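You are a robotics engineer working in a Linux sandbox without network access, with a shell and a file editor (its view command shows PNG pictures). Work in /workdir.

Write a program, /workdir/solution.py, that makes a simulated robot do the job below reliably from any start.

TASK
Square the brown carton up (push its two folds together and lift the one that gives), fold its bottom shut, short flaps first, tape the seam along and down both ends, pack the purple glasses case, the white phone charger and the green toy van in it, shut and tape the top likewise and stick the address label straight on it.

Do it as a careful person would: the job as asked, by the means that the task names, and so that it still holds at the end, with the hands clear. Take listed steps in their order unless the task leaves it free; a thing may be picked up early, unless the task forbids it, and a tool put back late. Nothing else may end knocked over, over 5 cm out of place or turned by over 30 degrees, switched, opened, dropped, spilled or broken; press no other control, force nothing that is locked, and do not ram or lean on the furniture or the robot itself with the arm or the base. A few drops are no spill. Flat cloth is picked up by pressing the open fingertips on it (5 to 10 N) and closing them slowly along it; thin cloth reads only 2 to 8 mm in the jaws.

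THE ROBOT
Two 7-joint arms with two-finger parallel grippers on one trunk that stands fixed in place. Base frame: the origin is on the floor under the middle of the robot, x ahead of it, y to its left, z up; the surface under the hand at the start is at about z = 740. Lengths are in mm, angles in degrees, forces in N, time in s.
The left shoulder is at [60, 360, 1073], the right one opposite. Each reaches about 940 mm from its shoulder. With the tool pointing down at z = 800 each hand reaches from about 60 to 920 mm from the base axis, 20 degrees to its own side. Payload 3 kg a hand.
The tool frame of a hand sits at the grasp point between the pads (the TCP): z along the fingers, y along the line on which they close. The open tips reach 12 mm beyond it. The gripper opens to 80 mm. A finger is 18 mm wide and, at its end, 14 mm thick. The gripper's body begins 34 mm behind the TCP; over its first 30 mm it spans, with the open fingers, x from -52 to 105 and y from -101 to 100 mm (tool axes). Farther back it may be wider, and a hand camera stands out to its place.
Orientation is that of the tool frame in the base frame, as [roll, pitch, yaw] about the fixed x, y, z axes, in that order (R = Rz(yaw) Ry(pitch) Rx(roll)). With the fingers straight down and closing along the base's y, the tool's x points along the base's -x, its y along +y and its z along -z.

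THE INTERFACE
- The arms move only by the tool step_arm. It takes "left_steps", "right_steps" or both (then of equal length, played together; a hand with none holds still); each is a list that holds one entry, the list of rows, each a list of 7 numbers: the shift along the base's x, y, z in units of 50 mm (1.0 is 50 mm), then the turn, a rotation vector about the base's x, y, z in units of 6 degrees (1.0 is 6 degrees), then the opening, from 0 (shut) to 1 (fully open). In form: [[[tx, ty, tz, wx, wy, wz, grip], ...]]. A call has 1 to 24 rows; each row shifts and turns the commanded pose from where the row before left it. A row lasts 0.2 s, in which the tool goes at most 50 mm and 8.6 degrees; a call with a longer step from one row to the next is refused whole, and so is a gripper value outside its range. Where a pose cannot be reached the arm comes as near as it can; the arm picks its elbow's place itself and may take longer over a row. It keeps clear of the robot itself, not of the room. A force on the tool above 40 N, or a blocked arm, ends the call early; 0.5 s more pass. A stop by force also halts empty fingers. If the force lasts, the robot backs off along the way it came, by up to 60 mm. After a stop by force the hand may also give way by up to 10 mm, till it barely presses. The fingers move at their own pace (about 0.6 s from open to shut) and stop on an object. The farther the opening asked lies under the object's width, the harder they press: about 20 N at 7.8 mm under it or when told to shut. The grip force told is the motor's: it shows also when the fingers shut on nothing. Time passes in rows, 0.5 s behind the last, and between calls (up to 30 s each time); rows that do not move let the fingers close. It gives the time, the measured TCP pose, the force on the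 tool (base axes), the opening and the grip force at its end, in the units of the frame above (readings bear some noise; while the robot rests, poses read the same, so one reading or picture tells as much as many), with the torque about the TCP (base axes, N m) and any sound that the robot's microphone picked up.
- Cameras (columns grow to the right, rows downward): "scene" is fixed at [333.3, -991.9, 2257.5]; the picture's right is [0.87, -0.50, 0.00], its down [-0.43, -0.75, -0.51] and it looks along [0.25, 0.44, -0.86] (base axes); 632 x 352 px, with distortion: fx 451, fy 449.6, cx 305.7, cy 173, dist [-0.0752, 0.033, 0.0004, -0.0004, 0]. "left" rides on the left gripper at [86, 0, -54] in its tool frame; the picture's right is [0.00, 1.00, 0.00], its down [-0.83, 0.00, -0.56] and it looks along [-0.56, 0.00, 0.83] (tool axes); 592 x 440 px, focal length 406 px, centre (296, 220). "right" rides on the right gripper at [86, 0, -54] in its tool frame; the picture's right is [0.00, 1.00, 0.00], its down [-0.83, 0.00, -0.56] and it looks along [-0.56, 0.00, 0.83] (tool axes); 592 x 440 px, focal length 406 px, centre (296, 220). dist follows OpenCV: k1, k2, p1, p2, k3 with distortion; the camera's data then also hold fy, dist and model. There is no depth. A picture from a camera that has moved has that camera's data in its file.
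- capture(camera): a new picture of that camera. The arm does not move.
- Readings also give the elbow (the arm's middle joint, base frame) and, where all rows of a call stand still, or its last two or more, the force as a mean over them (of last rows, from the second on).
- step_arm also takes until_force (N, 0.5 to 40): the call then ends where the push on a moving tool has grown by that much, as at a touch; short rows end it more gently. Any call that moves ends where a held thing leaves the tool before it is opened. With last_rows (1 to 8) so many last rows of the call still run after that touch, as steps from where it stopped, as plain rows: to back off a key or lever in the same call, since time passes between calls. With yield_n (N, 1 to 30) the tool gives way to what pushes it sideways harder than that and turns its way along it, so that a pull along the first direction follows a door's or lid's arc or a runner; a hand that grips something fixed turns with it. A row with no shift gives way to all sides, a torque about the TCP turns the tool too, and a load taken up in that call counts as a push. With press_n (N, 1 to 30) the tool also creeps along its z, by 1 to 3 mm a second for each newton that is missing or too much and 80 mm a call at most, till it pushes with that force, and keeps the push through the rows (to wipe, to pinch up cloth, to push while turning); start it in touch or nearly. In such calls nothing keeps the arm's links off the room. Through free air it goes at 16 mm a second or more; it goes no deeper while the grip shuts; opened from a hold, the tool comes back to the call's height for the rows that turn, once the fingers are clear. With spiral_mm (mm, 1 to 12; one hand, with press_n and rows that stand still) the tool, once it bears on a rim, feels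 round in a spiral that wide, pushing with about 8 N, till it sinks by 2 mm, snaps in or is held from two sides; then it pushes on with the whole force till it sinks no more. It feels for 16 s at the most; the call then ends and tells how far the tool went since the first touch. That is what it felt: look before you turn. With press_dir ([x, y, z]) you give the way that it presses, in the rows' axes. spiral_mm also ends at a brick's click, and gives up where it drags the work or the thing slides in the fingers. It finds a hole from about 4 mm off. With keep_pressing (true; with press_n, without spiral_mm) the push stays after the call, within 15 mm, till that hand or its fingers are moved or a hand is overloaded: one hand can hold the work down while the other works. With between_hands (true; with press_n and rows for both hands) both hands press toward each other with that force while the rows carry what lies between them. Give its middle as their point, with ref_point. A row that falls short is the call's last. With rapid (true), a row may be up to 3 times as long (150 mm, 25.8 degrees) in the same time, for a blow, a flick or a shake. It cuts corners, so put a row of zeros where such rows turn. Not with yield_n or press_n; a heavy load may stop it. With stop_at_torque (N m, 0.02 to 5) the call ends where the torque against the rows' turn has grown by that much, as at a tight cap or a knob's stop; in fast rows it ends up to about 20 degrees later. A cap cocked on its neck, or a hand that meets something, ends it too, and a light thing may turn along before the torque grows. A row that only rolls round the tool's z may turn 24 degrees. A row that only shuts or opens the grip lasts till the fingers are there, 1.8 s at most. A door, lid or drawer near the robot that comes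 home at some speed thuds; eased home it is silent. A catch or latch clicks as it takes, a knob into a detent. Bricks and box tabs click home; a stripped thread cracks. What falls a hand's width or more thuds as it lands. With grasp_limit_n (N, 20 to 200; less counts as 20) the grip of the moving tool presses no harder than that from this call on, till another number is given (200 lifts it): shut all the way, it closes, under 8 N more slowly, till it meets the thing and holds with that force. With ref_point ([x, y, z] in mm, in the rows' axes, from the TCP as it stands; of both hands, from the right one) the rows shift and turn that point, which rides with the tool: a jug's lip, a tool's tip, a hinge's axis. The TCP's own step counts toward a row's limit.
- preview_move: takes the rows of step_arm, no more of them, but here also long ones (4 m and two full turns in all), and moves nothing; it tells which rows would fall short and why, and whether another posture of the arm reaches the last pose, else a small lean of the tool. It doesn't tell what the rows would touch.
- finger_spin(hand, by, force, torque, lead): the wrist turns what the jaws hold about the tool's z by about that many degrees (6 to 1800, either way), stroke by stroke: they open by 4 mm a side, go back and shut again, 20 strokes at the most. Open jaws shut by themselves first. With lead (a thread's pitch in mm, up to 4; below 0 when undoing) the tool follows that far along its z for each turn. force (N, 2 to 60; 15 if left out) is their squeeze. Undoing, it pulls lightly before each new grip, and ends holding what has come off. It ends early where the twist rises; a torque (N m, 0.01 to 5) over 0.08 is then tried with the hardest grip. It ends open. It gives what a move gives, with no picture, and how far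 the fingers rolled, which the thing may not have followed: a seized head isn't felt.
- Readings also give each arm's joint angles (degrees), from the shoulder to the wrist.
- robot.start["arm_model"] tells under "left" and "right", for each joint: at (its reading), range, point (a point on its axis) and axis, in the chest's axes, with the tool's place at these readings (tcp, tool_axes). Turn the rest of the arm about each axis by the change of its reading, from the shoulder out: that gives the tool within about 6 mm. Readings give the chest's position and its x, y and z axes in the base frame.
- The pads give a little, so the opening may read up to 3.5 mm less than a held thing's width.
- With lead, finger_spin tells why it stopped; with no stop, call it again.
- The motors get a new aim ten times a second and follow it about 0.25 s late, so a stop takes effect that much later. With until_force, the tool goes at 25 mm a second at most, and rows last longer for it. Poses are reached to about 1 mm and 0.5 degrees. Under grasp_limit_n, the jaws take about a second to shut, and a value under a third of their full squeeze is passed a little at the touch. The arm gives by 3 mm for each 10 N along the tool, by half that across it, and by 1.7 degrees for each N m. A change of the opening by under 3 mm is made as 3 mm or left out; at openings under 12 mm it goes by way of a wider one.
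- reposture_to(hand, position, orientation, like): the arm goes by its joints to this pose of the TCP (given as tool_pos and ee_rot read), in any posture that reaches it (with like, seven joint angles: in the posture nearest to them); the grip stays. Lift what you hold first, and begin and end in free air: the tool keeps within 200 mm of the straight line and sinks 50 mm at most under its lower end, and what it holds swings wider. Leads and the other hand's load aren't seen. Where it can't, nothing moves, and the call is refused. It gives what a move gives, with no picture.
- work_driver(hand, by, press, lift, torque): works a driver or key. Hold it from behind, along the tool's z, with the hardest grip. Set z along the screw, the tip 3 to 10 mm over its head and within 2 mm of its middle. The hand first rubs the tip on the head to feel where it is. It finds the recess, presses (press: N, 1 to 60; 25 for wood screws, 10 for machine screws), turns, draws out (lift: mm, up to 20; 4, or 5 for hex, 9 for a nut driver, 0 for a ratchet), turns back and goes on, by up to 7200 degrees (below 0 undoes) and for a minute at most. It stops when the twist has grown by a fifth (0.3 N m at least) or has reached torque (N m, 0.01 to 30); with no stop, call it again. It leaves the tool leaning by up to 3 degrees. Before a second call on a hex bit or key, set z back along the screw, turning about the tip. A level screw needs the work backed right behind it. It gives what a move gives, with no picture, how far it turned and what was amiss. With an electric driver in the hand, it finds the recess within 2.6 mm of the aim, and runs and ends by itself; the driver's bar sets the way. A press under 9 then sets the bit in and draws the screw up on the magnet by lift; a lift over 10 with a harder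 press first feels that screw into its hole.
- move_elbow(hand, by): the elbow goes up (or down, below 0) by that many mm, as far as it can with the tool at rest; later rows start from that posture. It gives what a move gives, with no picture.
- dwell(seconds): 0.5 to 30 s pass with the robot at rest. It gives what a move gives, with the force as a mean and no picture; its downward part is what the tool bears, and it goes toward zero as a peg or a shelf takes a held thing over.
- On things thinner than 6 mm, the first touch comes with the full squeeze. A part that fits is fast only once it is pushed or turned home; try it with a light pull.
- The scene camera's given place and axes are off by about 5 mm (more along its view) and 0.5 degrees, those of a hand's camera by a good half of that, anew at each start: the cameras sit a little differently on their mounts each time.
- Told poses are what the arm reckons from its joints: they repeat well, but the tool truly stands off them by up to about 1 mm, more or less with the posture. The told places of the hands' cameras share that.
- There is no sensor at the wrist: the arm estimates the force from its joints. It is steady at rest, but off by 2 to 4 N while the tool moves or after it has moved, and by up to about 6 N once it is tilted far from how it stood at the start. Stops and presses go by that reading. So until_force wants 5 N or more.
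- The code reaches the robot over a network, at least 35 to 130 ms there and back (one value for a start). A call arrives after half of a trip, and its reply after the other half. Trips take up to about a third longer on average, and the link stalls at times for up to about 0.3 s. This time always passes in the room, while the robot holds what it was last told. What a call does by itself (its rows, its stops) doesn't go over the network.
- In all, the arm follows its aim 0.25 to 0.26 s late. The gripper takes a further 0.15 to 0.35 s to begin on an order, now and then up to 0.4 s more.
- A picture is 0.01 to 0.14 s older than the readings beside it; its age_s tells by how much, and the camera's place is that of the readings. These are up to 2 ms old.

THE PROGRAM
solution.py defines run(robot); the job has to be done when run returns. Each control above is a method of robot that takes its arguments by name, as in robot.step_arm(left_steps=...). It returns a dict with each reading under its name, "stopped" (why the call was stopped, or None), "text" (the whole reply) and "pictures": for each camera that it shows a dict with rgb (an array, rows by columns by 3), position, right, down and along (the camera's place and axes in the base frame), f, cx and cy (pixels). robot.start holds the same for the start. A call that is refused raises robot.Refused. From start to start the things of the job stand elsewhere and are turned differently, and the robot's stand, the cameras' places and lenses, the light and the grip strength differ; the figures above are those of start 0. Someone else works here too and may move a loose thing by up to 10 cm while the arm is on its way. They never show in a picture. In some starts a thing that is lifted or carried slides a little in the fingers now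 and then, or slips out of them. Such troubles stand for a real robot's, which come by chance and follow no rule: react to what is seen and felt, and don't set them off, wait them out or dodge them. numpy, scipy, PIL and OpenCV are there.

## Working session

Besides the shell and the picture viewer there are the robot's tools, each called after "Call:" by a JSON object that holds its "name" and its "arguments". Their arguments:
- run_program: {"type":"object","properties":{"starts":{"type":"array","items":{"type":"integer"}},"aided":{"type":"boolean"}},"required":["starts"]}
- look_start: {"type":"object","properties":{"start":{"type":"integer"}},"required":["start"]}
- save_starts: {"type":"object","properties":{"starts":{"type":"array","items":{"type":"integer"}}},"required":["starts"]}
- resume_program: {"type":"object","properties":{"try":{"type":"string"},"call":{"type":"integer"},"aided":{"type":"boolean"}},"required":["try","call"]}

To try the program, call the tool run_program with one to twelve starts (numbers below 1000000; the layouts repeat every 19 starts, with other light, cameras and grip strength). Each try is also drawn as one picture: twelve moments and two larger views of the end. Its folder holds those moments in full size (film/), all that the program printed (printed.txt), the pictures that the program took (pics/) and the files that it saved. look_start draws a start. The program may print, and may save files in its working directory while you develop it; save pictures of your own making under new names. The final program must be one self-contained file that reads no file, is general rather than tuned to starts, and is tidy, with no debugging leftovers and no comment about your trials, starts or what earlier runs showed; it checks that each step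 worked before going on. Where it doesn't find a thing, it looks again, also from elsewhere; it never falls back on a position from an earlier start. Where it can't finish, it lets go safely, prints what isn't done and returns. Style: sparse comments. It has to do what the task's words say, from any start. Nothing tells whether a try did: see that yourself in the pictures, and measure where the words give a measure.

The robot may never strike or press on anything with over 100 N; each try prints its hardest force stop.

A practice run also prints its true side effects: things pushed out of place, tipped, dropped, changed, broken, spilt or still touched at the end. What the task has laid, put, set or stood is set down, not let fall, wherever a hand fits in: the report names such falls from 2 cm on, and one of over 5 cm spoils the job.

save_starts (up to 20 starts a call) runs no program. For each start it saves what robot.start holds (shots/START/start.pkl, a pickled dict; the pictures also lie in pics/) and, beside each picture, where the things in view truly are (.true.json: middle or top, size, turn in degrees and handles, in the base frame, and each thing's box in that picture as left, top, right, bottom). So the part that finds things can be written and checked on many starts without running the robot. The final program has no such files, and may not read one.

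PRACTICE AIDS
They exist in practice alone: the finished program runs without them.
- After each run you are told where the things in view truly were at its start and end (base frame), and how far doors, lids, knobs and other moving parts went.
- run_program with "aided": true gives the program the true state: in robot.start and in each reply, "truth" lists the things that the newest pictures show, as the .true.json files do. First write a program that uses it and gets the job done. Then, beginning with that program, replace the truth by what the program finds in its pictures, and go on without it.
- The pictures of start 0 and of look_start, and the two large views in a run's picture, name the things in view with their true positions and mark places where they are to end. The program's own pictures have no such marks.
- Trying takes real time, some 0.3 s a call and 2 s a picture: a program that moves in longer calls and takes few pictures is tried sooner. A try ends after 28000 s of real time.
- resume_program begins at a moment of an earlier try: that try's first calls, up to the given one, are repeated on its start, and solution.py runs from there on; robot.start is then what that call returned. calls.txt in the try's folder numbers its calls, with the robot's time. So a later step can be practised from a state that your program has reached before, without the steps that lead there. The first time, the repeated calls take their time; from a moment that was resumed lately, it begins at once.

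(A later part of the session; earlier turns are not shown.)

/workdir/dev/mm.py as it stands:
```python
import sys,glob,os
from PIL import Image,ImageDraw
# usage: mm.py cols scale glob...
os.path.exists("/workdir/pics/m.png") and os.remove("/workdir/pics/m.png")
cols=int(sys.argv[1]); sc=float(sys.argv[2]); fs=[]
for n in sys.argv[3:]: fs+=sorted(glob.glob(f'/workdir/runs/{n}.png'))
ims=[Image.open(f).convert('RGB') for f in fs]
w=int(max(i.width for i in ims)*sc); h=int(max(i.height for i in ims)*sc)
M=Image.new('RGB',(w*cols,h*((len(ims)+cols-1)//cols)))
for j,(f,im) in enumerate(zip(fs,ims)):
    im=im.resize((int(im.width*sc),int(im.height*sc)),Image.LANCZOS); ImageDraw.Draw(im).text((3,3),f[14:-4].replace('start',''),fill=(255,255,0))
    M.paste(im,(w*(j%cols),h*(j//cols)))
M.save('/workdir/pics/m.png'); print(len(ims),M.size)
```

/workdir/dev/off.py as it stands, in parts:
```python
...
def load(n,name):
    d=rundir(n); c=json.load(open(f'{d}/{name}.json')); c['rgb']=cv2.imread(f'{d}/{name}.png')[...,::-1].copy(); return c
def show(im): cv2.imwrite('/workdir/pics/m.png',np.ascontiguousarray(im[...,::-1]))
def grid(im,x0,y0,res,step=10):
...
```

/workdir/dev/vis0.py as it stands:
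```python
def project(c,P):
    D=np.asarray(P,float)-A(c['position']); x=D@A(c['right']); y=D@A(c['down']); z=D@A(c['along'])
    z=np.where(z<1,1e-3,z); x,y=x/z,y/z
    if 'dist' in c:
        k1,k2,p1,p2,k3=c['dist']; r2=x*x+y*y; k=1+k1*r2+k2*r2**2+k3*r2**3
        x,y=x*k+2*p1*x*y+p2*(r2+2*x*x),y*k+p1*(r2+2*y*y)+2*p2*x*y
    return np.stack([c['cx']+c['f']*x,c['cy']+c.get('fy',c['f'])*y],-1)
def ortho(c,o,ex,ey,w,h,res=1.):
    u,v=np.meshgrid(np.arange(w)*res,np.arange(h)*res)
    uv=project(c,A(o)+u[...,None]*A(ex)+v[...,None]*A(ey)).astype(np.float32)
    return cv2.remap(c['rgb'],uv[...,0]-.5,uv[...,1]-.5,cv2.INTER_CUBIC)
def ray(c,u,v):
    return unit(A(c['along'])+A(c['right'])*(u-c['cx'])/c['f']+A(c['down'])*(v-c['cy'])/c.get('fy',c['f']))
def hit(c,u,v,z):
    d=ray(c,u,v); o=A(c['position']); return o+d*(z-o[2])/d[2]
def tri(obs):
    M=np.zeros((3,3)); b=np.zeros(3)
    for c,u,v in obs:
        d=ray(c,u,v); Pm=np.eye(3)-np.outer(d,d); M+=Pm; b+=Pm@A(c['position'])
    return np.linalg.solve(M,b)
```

Call:
{"name": "run_program", "arguments": {"starts": [5,11,12], "aided": true}}

```text
start 5: the program ran to its end; ended at 37 s after 26 calls; force stops 0; side effects: post label is still touched; picture: runs/037_start5/film.png
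truly, at the start (base frame, mm): purple glasses case middle [750.0, 209.0, 758.0], turned 165.0 degrees; brown carton inside top [690.0, -185.0, 828.0], turned -90.0 degrees; white phone charger middle [586.0, 60.0, 754.0], turned -84.0 degrees; green toy van middle [751.0, -32.0, 759.0], turned 0.0 degrees; address label middle [875.0, 55.0, 815.0], turned -90.0 degrees; brown carton back bottom flap middle [641.0, -355.0, 752.0], turned to 0.0 degrees (shut 90.0, open 0.0); brown carton right bottom flap middle [645.0, -390.0, 745.0], turned to -0.0 degrees (shut 90.0, open 0.0); brown carton front bottom flap middle [641.0, -185.0, 742.0], turned to 0.0 degrees (shut 90.0, open 0.0); brown carton left bottom flap middle [645.0, -150.0, 749.0], turned to 0.0 degrees (shut 90.0, open 0.0); brown carton back wall middle [735.0, -355.0, 752.0], turned to 178.0 degrees (shut 90.0, open 0.0); label feeder middle [901.0, 55.0, 777.0], turned -90.0 degrees; brown carton right wall middle [735.0, -391.0, 745.0], turned to 2.0 degrees (shut 90.0, open 0.0); brown carton left wall middle [735.0, -150.0, 749.0], turned to 2.0 degrees (shut 90.0, open 0.0); brown carton back top flap middle [829.0, -355.0, 752.0], turned to 0.0 degrees (shut 90.0, open 0.0); brown carton right top flap middle [825.0, -390.0, 745.0], turned to -0.0 degrees (shut 90.0, open 0.0)
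truly, at the end (base frame, mm): brown carton middle [741.0, -136.0, 742.0], turned -5.0 degrees; purple glasses case middle [750.0, 209.0, 758.0], turned 165.0 degrees; brown carton inside top [737.0, -180.0, 829.0], turned -5.0 degrees; white phone charger middle [586.0, 60.0, 754.0], turned -84.0 degrees; green toy van middle [663.0, 70.0, 759.0], turned 26.0 degrees; address label middle [682.0, -161.0, 760.0], turned -6.0 degrees; brown carton left wall middle [706.0, -133.0, 756.0], turned to 6.5 degrees (shut 90.0, open 0.0); brown carton left top flap middle [713.0, -43.0, 756.0], turned to -0.7 degrees (shut 90.0, open 0.0); brown carton left bottom flap middle [698.0, -222.0, 755.0], turned to 1.4 degrees (shut 90.0, open 0.0); brown carton front top flap middle [749.0, -42.0, 742.0], turned to 1.0 degrees (shut 90.0, open 0.0); brown carton front bottom flap middle [733.0, -229.0, 742.0], turned to -0.8 degrees (shut 90.0, open 0.0); brown carton back wall middle [909.0, -150.0, 765.0], turned to 173.5 degrees (shut 90.0, open 0.0); brown carton back top flap middle [917.0, -57.0, 765.0], turned to -0.1 degrees (shut 90.0, open 0.0); brown carton back bottom flap middle [901.0, -244.0, 766.0], turned to 0.1 degrees (shut 90.0, open 0.0); brown carton right bottom flap middle [937.0, -243.0, 752.0], turned to -0.2 degrees (shut 90.0, open 0.0); label feeder middle [901.0, 55.0, 777.0], turned -90.0 degrees
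truly, parts that move: brown carton back bottom flap turns from 90 (shut) to 0 (open) degrees: 0 at the start, 0 to 0.1 on the way, 0.1 at the end; brown carton right bottom flap turns from 90 (shut) to 0 (open) degrees: -0 at the start, -0.2 to -0 on the way, -0.2 at the end; brown carton front bottom flap turns from 90 (shut) to 0 (open) degrees: 0 at the start, -0.8 to 0 on the way, -0.8 at the end; brown carton left bottom flap turns from 90 (shut) to 0 (open) degrees: 0 at the start, 0 to 1.4 on the way, 1.4 at the end; brown carton back wall turns from 90 (shut) to 0 (open) degrees: 178 at the start, 173.5 to 178 on the way, 173.5 at the end; brown carton right wall turns from 90 (shut) to 0 (open) degrees: 2 at the start, 2 to 6.5 on the way, 6.5 at the end; brown carton left wall turns from 90 (shut) to 0 (open) degrees: 2 at the start, 2 to 6.5 on the way, 6.5 at the end; brown carton back top flap turns from 90 (shut) to 0 (open) degrees: 0 at the start, -0.1 to 0 on the way, -0.1 at the end

start 11: the program ran to its end; ended at 37 s after 26 calls; force stops 1, the hardest at 40 N; side effects: post label is still touched; picture: runs/037_start11/film.png
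truly, at the start (base frame, mm): purple glasses case middle [647.0, 77.0, 758.0], turned -8.0 degrees; brown carton inside top [654.0, -120.0, 828.0], turned -100.0 degrees; white phone charger middle [618.0, 172.0, 754.0], turned -45.0 degrees; green toy van middle [703.0, 211.0, 759.0], turned -92.0 degrees; address label middle [885.0, 97.0, 815.0], turned -96.0 degrees; brown carton back bottom flap middle [576.0, -279.0, 752.0], turned to 0.0 degrees (shut 90.0, open 0.0); brown carton right bottom flap middle [574.0, -314.0, 745.0], turned to -0.0 degrees (shut 90.0, open 0.0); brown carton front bottom flap middle [606.0, -111.0, 742.0], turned to 0.0 degrees (shut 90.0, open 0.0); brown carton left bottom flap middle [616.0, -77.0, 749.0], turned to 0.0 degrees (shut 90.0, open 0.0); brown carton back wall middle [669.0, -295.0, 752.0], turned to 178.0 degrees (shut 90.0, open 0.0); brown carton right wall middle [662.0, -330.0, 745.0], turned to 2.0 degrees (shut 90.0, open 0.0); brown carton left wall middle [704.0, -93.0, 749.0], turned to 2.0 degrees (shut 90.0, open 0.0); brown carton back top flap middle [761.0, -311.0, 752.0], turned to 0.0 degrees (shut 90.0, open 0.0); brown carton right top flap middle [751.0, -345.0, 745.0], turned to -0.0 degrees (shut 90.0, open 0.0); brown carton front top flap middle [791.0, -144.0, 742.0], turned to 0.0 degrees (shut 90.0, open 0.0); brown carton left top flap middle [793.0, -109.0, 749.0], turned to 0.0 degrees (shut 90.0, open 0.0)
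truly, at the end (base frame, mm): purple glasses case middle [647.0, 77.0, 758.0], turned -8.0 degrees; brown carton inside top [575.0, -119.0, 828.0], turned -77.0 degrees; white phone charger middle [618.0, 172.0, 754.0], turned -45.0 degrees; green toy van middle [703.0, 211.0, 759.0], turned -92.0 degrees; address label middle [678.0, -93.0, 771.0], turned 0.0 degrees; brown carton front top flap middle [710.0, -86.0, 742.0], turned to 0.0 degrees (shut 90.0, open 0.0); brown carton left top flap middle [698.0, -53.0, 748.0], turned to 0.3 degrees (shut 90.0, open 0.0); brown carton left wall middle [611.0, -74.0, 749.0], turned to 2.0 degrees (shut 90.0, open 0.0); brown carton back wall middle [658.0, -274.0, 752.0], turned to 178.0 degrees (shut 90.0, open 0.0); brown carton right wall middle [666.0, -308.0, 745.0], turned to 2.0 degrees (shut 90.0, open 0.0); brown carton back bottom flap middle [567.0, -295.0, 752.0], turned to 0.0 degrees (shut 90.0, open 0.0); brown carton right bottom flap middle [579.0, -329.0, 745.0], turned to -0.0 degrees (shut 90.0, open 0.0); brown carton back top flap middle [749.0, -252.0, 752.0], turned to 0.0 degrees (shut 90.0, open 0.0); brown carton right top flap middle [754.0, -287.0, 745.0], turned to -0.0 degrees (shut 90.0, open 0.0); brown carton left bottom flap middle [523.0, -95.0, 748.0], turned to 0.3 degrees (shut 90.0, open 0.0); red tape gun middle [814.0, -499.0, 769.0], turned 10.0 degrees
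truly, parts that move: brown carton back bottom flap turns from 90 (shut) to 0 (open) degrees: 0 at the start, 0 to 0 on the way, 0 at the end; brown carton right bottom flap turns from 90 (shut) to 0 (open) degrees: -0 at the start, -0 to -0 on the way, -0 at the end; brown carton front bottom flap turns from 90 (shut) to 0 (open) degrees: 0 at the start, 0 to 0 on the way, 0 at the end; brown carton left bottom flap turns from 90 (shut) to 0 (open) degrees: 0 at the start, 0 to 0.3 on the way, 0.3 at the end; brown carton back wall turns from 90 (shut) to 0 (open) degrees: 178 at the start, 178 to 178 on the way, 178 at the end; brown carton right wall turns from 90 (shut) to 0 (open) degrees: 2 at the start, 2 to 2 on the way, 2 at the end; brown carton left wall turns from 90 (shut) to 0 (open) degrees: 2 at the start, 2 to 2 on the way, 2 at the end; brown carton back top flap turns from 90 (shut) to 0 (open) degrees: 0 at the start, 0 to 0 on the way, 0 at the end

start 12: the program ran to its end; ended at 40 s after 30 calls; force stops 1, the hardest at 40 N; side effects: none; picture: runs/037_start12/film.png
truly, at the start (base frame, mm): brown carton middle [670.0, -220.0, 742.0], turned -92.0 degrees; purple glasses case middle [660.0, -13.0, 758.0], turned 12.0 degrees; brown carton inside top [626.0, -218.0, 828.0], turned -92.0 degrees; white phone charger middle [681.0, 91.0, 754.0], turned 157.0 degrees; green toy van middle [654.0, 221.0, 759.0], turned -148.0 degrees; address label middle [864.0, 43.0, 815.0], turned -73.0 degrees; brown carton back bottom flap middle [569.0, -385.0, 752.0], turned to 0.0 degrees (shut 90.0, open 0.0); brown carton back wall middle [663.0, -389.0, 752.0], turned to 178.0 degrees (shut 90.0, open 0.0);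 brown carton right bottom flap middle [571.0, -420.0, 745.0], turned to -0.0 degrees (shut 90.0, open 0.0); brown carton right wall middle [661.0, -425.0, 745.0], turned to 2.0 degrees (shut 90.0, open 0.0); brown carton front bottom flap middle [576.0, -215.0, 742.0], turned to 0.0 degrees (shut 90.0, open 0.0); brown carton left bottom flap middle [582.0, -181.0, 749.0], turned to 0.0 degrees (shut 90.0, open 0.0); brown carton back top flap middle [756.0, -393.0, 752.0], turned to 0.0 degrees (shut 90.0, open 0.0); brown carton left wall middle [672.0, -184.0, 749.0], turned to 2.0 degrees (shut 90.0, open 0.0); brown carton right top flap middle [751.0, -428.0, 745.0], turned to -0.0 degrees (shut 90.0, open 0.0); brown carton front top flap middle [764.0, -224.0, 742.0], turned to 0.0 degrees (shut 90.0, open 0.0)
truly, at the end (base frame, mm): brown carton middle [576.0, -217.0, 742.0], turned -68.0 degrees; purple glasses case middle [660.0, -13.0, 758.0], turned 12.0 degrees; brown carton inside top [535.0, -233.0, 828.0], turned -68.0 degrees; white phone charger middle [681.0, 91.0, 754.0], turned 157.0 degrees; green toy van middle [654.0, 221.0, 759.0], turned -148.0 degrees; address label middle [526.0, -139.0, 749.0], turned -64.0 degrees; brown carton left top flap middle [646.0, -150.0, 748.0], turned to 0.3 degrees (shut 90.0, open 0.0); brown carton front top flap middle [663.0, -181.0, 742.0], turned to 0.0 degrees (shut 90.0, open 0.0); brown carton left wall middle [563.0, -184.0, 749.0], turned to 2.0 degrees (shut 90.0, open 0.0); brown carton back wall middle [640.0, -374.0, 752.0], turned to 178.0 degrees (shut 90.0, open 0.0); brown carton back top flap middle [727.0, -339.0, 752.0], turned to 0.0 degrees (shut 90.0, open 0.0); brown carton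 right wall middle [653.0, -407.0, 745.0], turned to 2.0 degrees (shut 90.0, open 0.0); brown carton left bottom flap middle [479.0, -218.0, 749.0], turned to 0.0 degrees (shut 90.0, open 0.0); brown carton back bottom flap middle [553.0, -409.0, 752.0], turned to 0.0 degrees (shut 90.0, open 0.0); brown carton front bottom flap middle [489.0, -252.0, 742.0], turned to 0.0 degrees (shut 90.0, open 0.0); brown carton right bottom flap middle [569.0, -440.0, 745.0], turned to 0.0 degrees (shut 90.0, open 0.0)
truly, parts that move: brown carton back bottom flap turns from 90 (shut) to 0 (open) degrees: 0 at the start, 0 to 0 on the way, 0 at the end; brown carton back wall turns from 90 (shut) to 0 (open) degrees: 178 at the start, 178 to 178 on the way, 178 at the end; brown carton right bottom flap turns from 90 (shut) to 0 (open) degrees: -0 at the start, -0 to -0 on the way, 0 at the end; brown carton right wall turns from 90 (shut) to 0 (open) degrees: 2 at the start, 2 to 2 on the way, 2 at the end; brown carton front bottom flap turns from 90 (shut) to 0 (open) degrees: 0 at the start, 0 to 0 on the way, 0 at the end; brown carton left bottom flap turns from 90 (shut) to 0 (open) degrees: 0 at the start, 0 to 0 on the way, 0 at the end; brown carton back top flap turns from 90 (shut) to 0 (open) degrees: 0 at the start, 0 to 0 on the way, 0 at the end; brown carton left wall turns from 90 (shut) to 0 (open) degrees: 2 at the start, 2 to 2 on the way, 2 at the end
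```

```bash
cd /workdir; for r in runs/037*; do echo $r; cut -c1-220 $r/log.txt; done; python3 dev/mm.py 6 0.42 '037*t5/[ab]?' '037*t11/[ab]?' '037*t12/[ab]?'
```

```text
runs/037_start11
a0 t6.5 [832.1 102.  823.4] [-1.1 -1.5  0. ] 35.8 {'centre': [885.0, 97.0, 815.0], 'size': [76.0, 114.0, 0.0], 'yaw': -96.0, 'tilt': 0, 'foot_top_z': [814.0, 816.0]}
a1 t8.9 [834.3 101.4 834.2] [-2.7 -0.7 13.5] 0.8 {'centre': [887.0, 96.0, 825.0], 'size': [76.0, 114.0, 0.0], 'yaw': -96.0, 'tilt': 0, 'foot_top_z': [815.0, 835.0]}
a2 t10.7 [822.4 103.2 838.5] [-0.4 -2.3  0.2] 0.3 {'centre': [876.0, 98.0, 827.0], 'size': [76.0, 114.0, 0.0], 'yaw': -96.0, 'tilt': 2, 'foot_top_z': [815.0, 839.0]}
a3 t13.0 [806.8 104.6 883.5] [-0.5 -1.9 -0.1] 0.3 {'centre': [852.0, 101.0, 849.0], 'size': [76.0, 114.0, 0.0], 'yaw': -96.0, 'tilt': 39, 'foot_top_z': [815.0, 884.0]}
off t15.5 [771.3 108.  962.6] [-0.6 -1.4 -0.6] 0.3 {'centre': [812.0, 105.0, 923.0], 'size': [76.0, 114.0, 0.0], 'yaw': -96.0, 'tilt': 47, 'foot_top_z': [884.0, 963.0]}
a4 t20.6 [ 610.8 -130.7  853.4] [ 0.  -1.9  0.4] 0.3 {'centre': [638.0, -130.0, 804.0], 'size': [76.0, 114.0, 0.0], 'yaw': -90.0, 'tilt': 63, 'foot_top_z': [754.0, 854.0]}
a5 t22.6 [ 611.4 -129.7  823.2] [ 0.5 -1.2  1.9] 0.3 {'centre': [653.0, -129.0, 788.0], 'size': [76.0, 114.0, 0.0], 'yaw': -90.0, 'tilt': 39, 'foot_top_z': [752.0, 824.0]}
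a6 t24.3 [ 611.2 -130.1  798.1] [-1.1 -1.3  1. ] 0.3 {'centre': [658.0, -130.0, 775.0], 'size': [76.0, 114.0, 0.0], 'yaw': -90.0, 'tilt': 23, 'foot_top_z': [752.0, 799.0]}
a7 t25.8 [ 611.2 -130.8  783. ] [-2.4  0.5  8.9] 0.3 {'centre': [660.0, -130.0, 768.0], 'size': [76.0, 114.0, 0.0], 'yaw': -90.0, 'tilt': 0, 'foot_top_z': [751.0, 784.0]}
a8 t28.2 [ 611.2 -131.   783. ] [-1.  -1.6  1.2] 14.3 {'centre': [656.0, -131.0, 766.0], 'size': [76.0, 114.0, 0.0], 'yaw': -90.0, 'tilt': 2, 'foot_top_z': [750.0, 781.0]}
a9 t30.3 [ 585.9 -130.4  781.8] [ 0.5 -0.8  0.8] 14.3 {'centre': [635.0, -125.0, 765.0], 'size': [76.0, 114.0, 0.0], 'yaw': -85.0, 'tilt': 19, 'foot_top_z': [750.0, 780.0]}
b0 t32.7 [ 565.5 -130.   841.7] [ 0.7 -1.  -0.8] 14.3 {'centre': [598.0, -117.0, 795.0], 'size': [76.0, 114.0, 0.0], 'yaw': -73.0, 'tilt': 49, 'foot_top_z': [752.0, 837.0]}
   stopped: stopped in row 16 (left hand): the force on the tool passed its limit at 40 N (the readings are from after the stop); the commande
HALT t36.9 L [ 680 -130  793] [ 0.5 -0.2  1.2] R [ 641 -277  865] [-3.4  0.2  0.2]  W=2.0 f [ 569. -120.  742.] -76.66075109663659
runs/037_start12
a0 t5.5 [817.4  29.1 826.1] [-0.3 -0.5  0.4] 36.0 {'centre': [864.0, 43.0, 815.0], 'size': [76.0, 114.0, 0.0], 'yaw': -73.0, 'tilt': 0, 'foot_top_z': [814.0, 816.0]}
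a1 t7.9 [815.8  25.7 836.7] [-8.6  0.7 13.6] 4.7 {'centre': [869.0, 43.0, 823.0], 'size': [76.0, 114.0, 0.0], 'yaw': -71.0, 'tilt': 0, 'foot_top_z': [815.0, 831.0]}
a2 t9.6 [809.   25.3 845.8] [ 1.6 -0.6  3. ] 1.2 {'centre': [857.0, 40.0, 837.0], 'size': [76.0, 114.0, 0.0], 'yaw': -72.0, 'tilt': 37, 'foot_top_z': [815.0, 860.0]}
a3 t10.6 [808.4  24.7 850.6] [-2.4 -0.5  3.3] 0.3 {'centre': [862.0, 41.0, 829.0], 'size': [76.0, 114.0, 0.0], 'yaw': -72.0, 'tilt': 1, 'foot_top_z': [815.0, 842.0]}
off t13.9 [760.1  11.7 962. ] [ 0.2 -0.7 -1.2] 0.0 {'centre': [788.0, 20.0, 901.0], 'size': [76.0, 114.0, 0.0], 'yaw': -72.0, 'tilt': 66, 'foot_top_z': [849.0, 953.0]}
a4 t18.3 [ 613.1 -129.   847.7] [-0.4  0.2  2. ] 0.0 {'centre': [653.0, -129.0, 795.0], 'size': [76.0, 114.0, 0.0], 'yaw': -90.0, 'tilt': 54, 'foot_top_z': [749.0, 840.0]}
a5 t20.2 [ 612.3 -128.8  818.2] [-0.3 -0.3  2. ] 0.0 {'centre': [663.0, -129.0, 780.0], 'size': [76.0, 114.0, 0.0], 'yaw': -90.0, 'tilt': 32, 'foot_top_z': [749.0, 811.0]}
a6 t22.0 [ 613.3 -128.9  793.9] [ 0.1 -0.2  1.2] 0.0 {'centre': [667.0, -129.0, 768.0], 'size': [76.0, 114.0, 0.0], 'yaw': -89.0, 'tilt': 8, 'foot_top_z': [749.0, 786.0]}
a7 t23.5 [ 612.  -130.3  777.1] [-1.   0.4  5.1] 0.6 {'centre': [671.0, -133.0, 758.0], 'size': [76.0, 114.0, 0.0], 'yaw': -91.0, 'tilt': 2, 'foot_top_z': [747.0, 770.0]}
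a8 t26.1 [ 612.  -130.4  778.5] [2.3 1.7 0.3] 14.6 {'centre': [667.0, -132.0, 757.0], 'size': [76.0, 114.0, 0.0], 'yaw': -91.0, 'tilt': 3, 'foot_top_z': [747.0, 767.0]}
a9 t28.2 [ 587.7 -129.   776.9] [ 2.6  0.7 -1.5] 14.3 {'centre': [644.0, -126.0, 756.0], 'size': [76.0, 114.0, 0.0], 'yaw': -86.0, 'tilt': 11, 'foot_top_z': [747.0, 766.0]}
b0 t30.5 [ 567.4 -128.7  836.9] [ 1.  -0.7 -1. ] 14.6 {'centre': [597.0, -118.0, 787.0], 'size': [76.0, 114.0, 0.0], 'yaw': -67.0, 'tilt': 72, 'foot_top_z': [749.0, 825.0]}
press t36.0 [ 683.  -129.4  761.2] [-2.6  1.6  6.8] 0.0 {'centre': [581.0, -131.0, 749.0], 'size': [76.0, 114.0, 0.0], 'yaw': -69.0, 'tilt': 2, 'foot_top_z': [747.0, 750.0]}
wipe t38.6 [ 630.3 -129.   761.1] [5.1 0.5 6.8] 0.0 {'centre': [528.0, -138.0, 749.0], 'size': [76.0, 114.0, 0.0], 'yaw': -65.0, 'tilt': 2, 'foot_top_z': [747.0, 750.0]}
b1 t39.9 [ 627.4 -128.9  837.6] [ 1.  -1.2 -0.8] 0.0 {'centre': [526.0, -139.0, 749.0], 'size': [76.0, 114.0, 0.0], 'yaw': -64.0, 'tilt': 2, 'foot_top_z': [747.0, 750.0]}
runs/037_start5
a0 t6.2 [823.7  56.3 824.8] [-0.4  2.9  1.7] 35.6 {'centre': [875.0, 55.0, 815.0], 'size': [76.0, 114.0, 0.0], 'yaw': -90.0, 'tilt': 0, 'foot_top_z': [814.0, 816.0]}
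a1 t8.7 [824.8  55.7 835.1] [-2.1  5.3 16.6] 3.1 {'centre': [872.0, 55.0, 835.0], 'size': [76.0, 114.0, 0.0], 'yaw': -89.0, 'tilt': 34, 'foot_top_z': [815.0, 855.0]}
a2 t10.5 [815.3  55.6 842.8] [3.3 3.5 5.9] 0.3 {'centre': [834.0, 54.0, 853.0], 'size': [76.0, 114.0, 0.0], 'yaw': -90.0, 'tilt': 85, 'foot_top_z': [815.0, 891.0]}
a3 t12.9 [798.7  56.3 883.8] [ 1.2  1.9 -0.4] 0.3 {'centre': [847.0, 55.0, 848.0], 'size': [76.0, 114.0, 0.0], 'yaw': -90.0, 'tilt': 35, 'foot_top_z': [815.0, 881.0]}
off t15.5 [763.2  56.1 964.5] [2.7 2.3 0.8] 0.3 {'centre': [800.0, 55.0, 916.0], 'size': [76.0, 114.0, 0.0], 'yaw': -90.0, 'tilt': 55, 'foot_top_z': [871.0, 962.0]}
a4 t20.3 [ 611.7 -129.7  852.9] [ 0.5  0.9 -0.3] 0.3 {'centre': [644.0, -131.0, 801.0], 'size': [76.0, 114.0, 0.0], 'yaw': -90.0, 'tilt': 59, 'foot_top_z': [752.0, 849.0]}
a5 t22.2 [ 612.4 -129.1  822.4] [1.4 1.8 4.1] 0.3 {'centre': [651.0, -130.0, 785.0], 'size': [76.0, 114.0, 0.0], 'yaw': -90.0, 'tilt': 68, 'foot_top_z': [750.0, 820.0]}
a6 t24.0 [ 612.5 -129.   797. ] [0.1 3.4 2.7] 0.3 {'centre': [662.0, -130.0, 772.0], 'size': [76.0, 114.0, 0.0], 'yaw': -90.0, 'tilt': 19, 'foot_top_z': [750.0, 794.0]}
a7 t25.5 [ 612.6 -129.4  783.3] [-2.7  4.  10. ] 0.3 {'centre': [664.0, -132.0, 765.0], 'size': [76.0, 114.0, 0.0], 'yaw': -90.0, 'tilt': 2, 'foot_top_z': [748.0, 781.0]}
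a8 t28.1 [ 613.  -129.1  783.4] [0.1 3.6 1.1] 14.3 {'centre': [661.0, -132.0, 763.0], 'size': [76.0, 114.0, 0.0], 'yaw': -90.0, 'tilt': 2, 'foot_top_z': [748.0, 778.0]}
a9 t30.2 [ 587.1 -129.1  780.6] [2.2 1.4 0.4] 14.3 {'centre': [639.0, -128.0, 762.0], 'size': [76.0, 114.0, 0.0], 'yaw': -87.0, 'tilt': 15, 'foot_top_z': [748.0, 775.0]}
b0 t32.6 [ 567.2 -129.1  841.2] [ 1.2  2.7 -0.8] 14.3 {'centre': [592.0, -127.0, 797.0], 'size': [76.0, 114.0, 0.0], 'yaw': -83.0, 'tilt': 82, 'foot_top_z': [759.0, 835.0]}
   stopped: stopped in row 16 (left hand): the held thing left the tool; the commanded pose is now the measured one
HALT t36.7 L [ 682 -128  777] [1.4 0.  0.6] R [ 641 -277  866] [ 2.4 -3.5  1.9]  W=6.5 f [ 737. -186.  742.] -5.142764557884242
34 (1488, 1104)
```

View /workdir/pics/m.png

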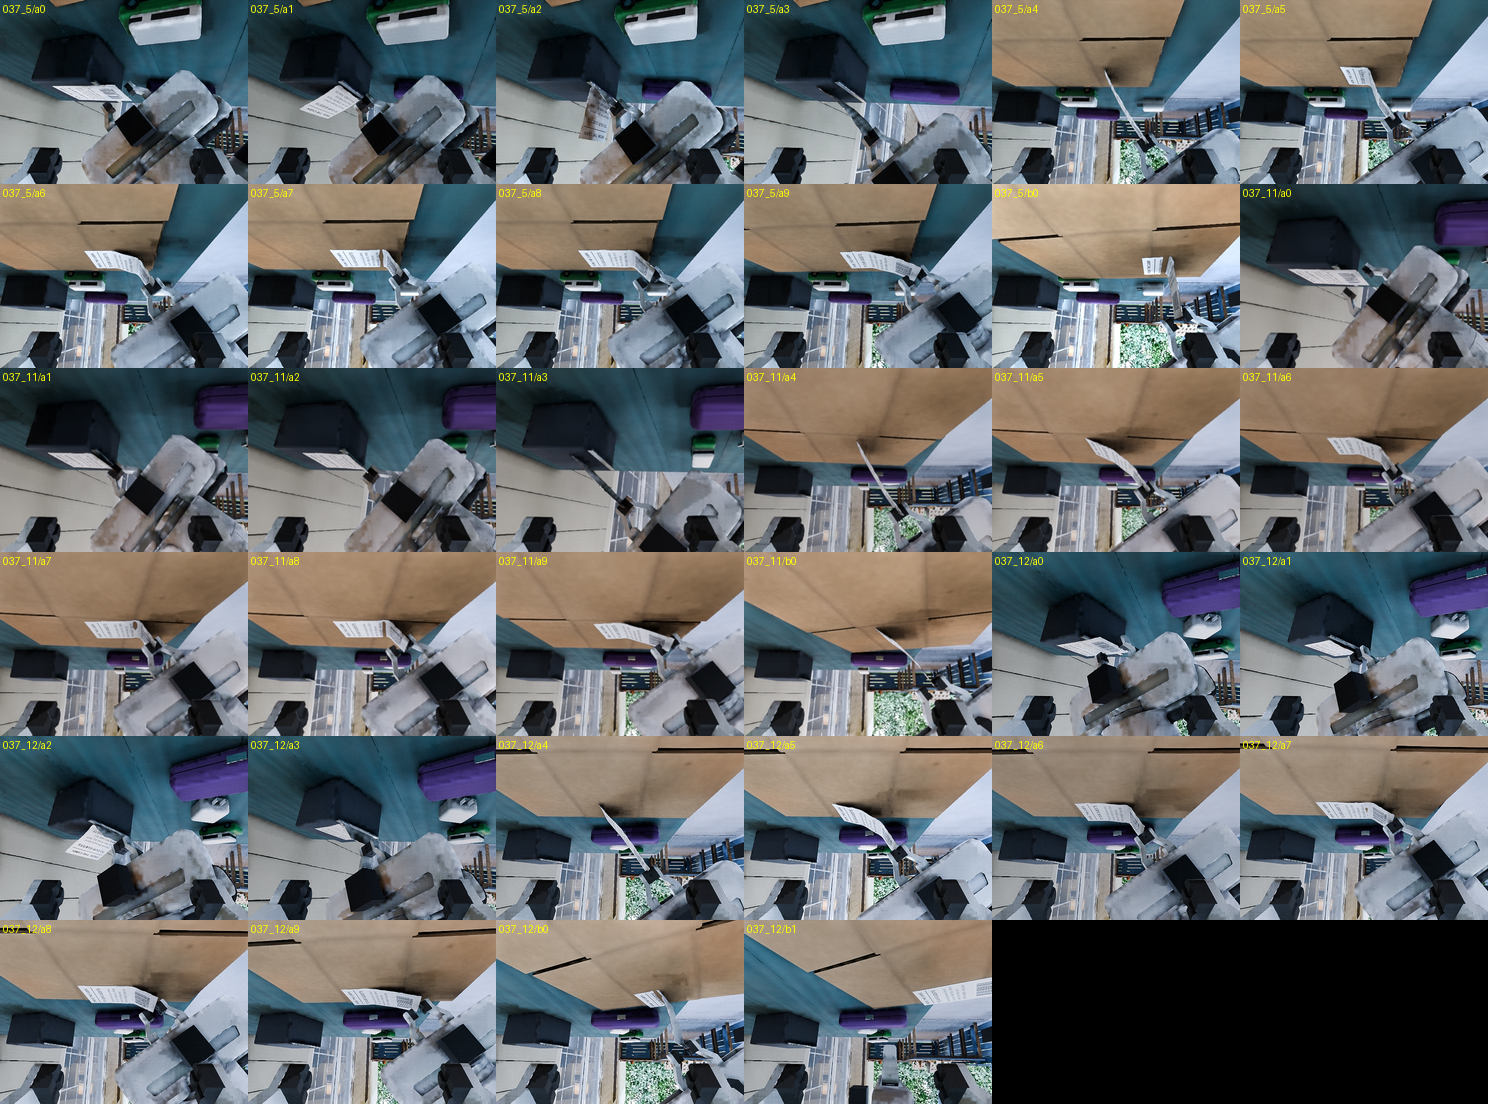

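```bash
cd /workdir; python3 - <<'E'
exec(open('dev/off.py').read())
def L(s,n):
    c=json.load(open(f'runs/037_start{s}/{n}.json')); c['rgb']=cv2.imread(f'runs/037_start{s}/{n}.png')[...,::-1].copy(); return c
r=[]
for s,n,y in((5,'a5',-130),(5,'a7',-130),(5,'b0',-127),(11,'a7',-130),(12,'a7',-131),(11,'a8',-130)):
    r.append(grid(ortho(L(s,n),(570,y-38,850),X,-Z,480,330,1/3),570,-850,1/3))
r2=[]
for n in('a0','a1','a2'): r2.append(grid(ortho(L(5,n),(790,55-38,880),X,-Z,480,330,1/3),790,-880,1/3))
show(np.vstack([np.hstack(r[:3]),np.hstack(r[3:]),np.hstack(r2)]))
E
```

```text
(no output)
```

View /workdir/pics/m.png

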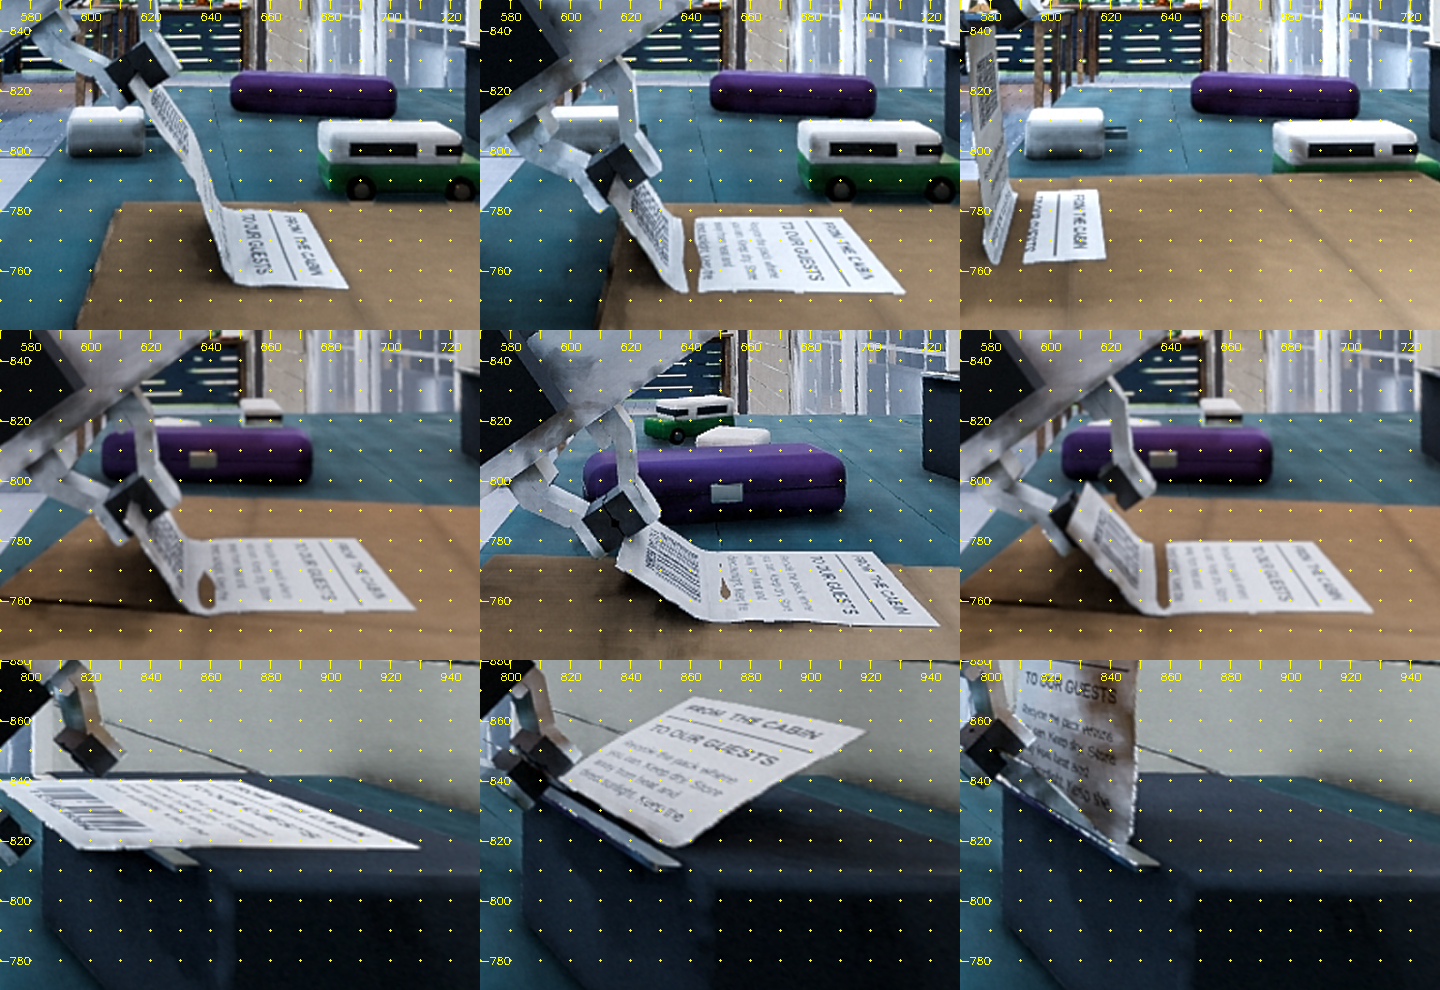

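```bash
cd /workdir; ls; ls dev
```

```text
__pycache__
dev
pics
runs
shots
solution.py
start0
e1.py
e2.py
e3.py
e4.py
gun.py
kin.py
lay.py
lg
lib0.py
mk.sh
mm.py
mont.py
off.py
st.py
t_fing.py
vis0.py
```

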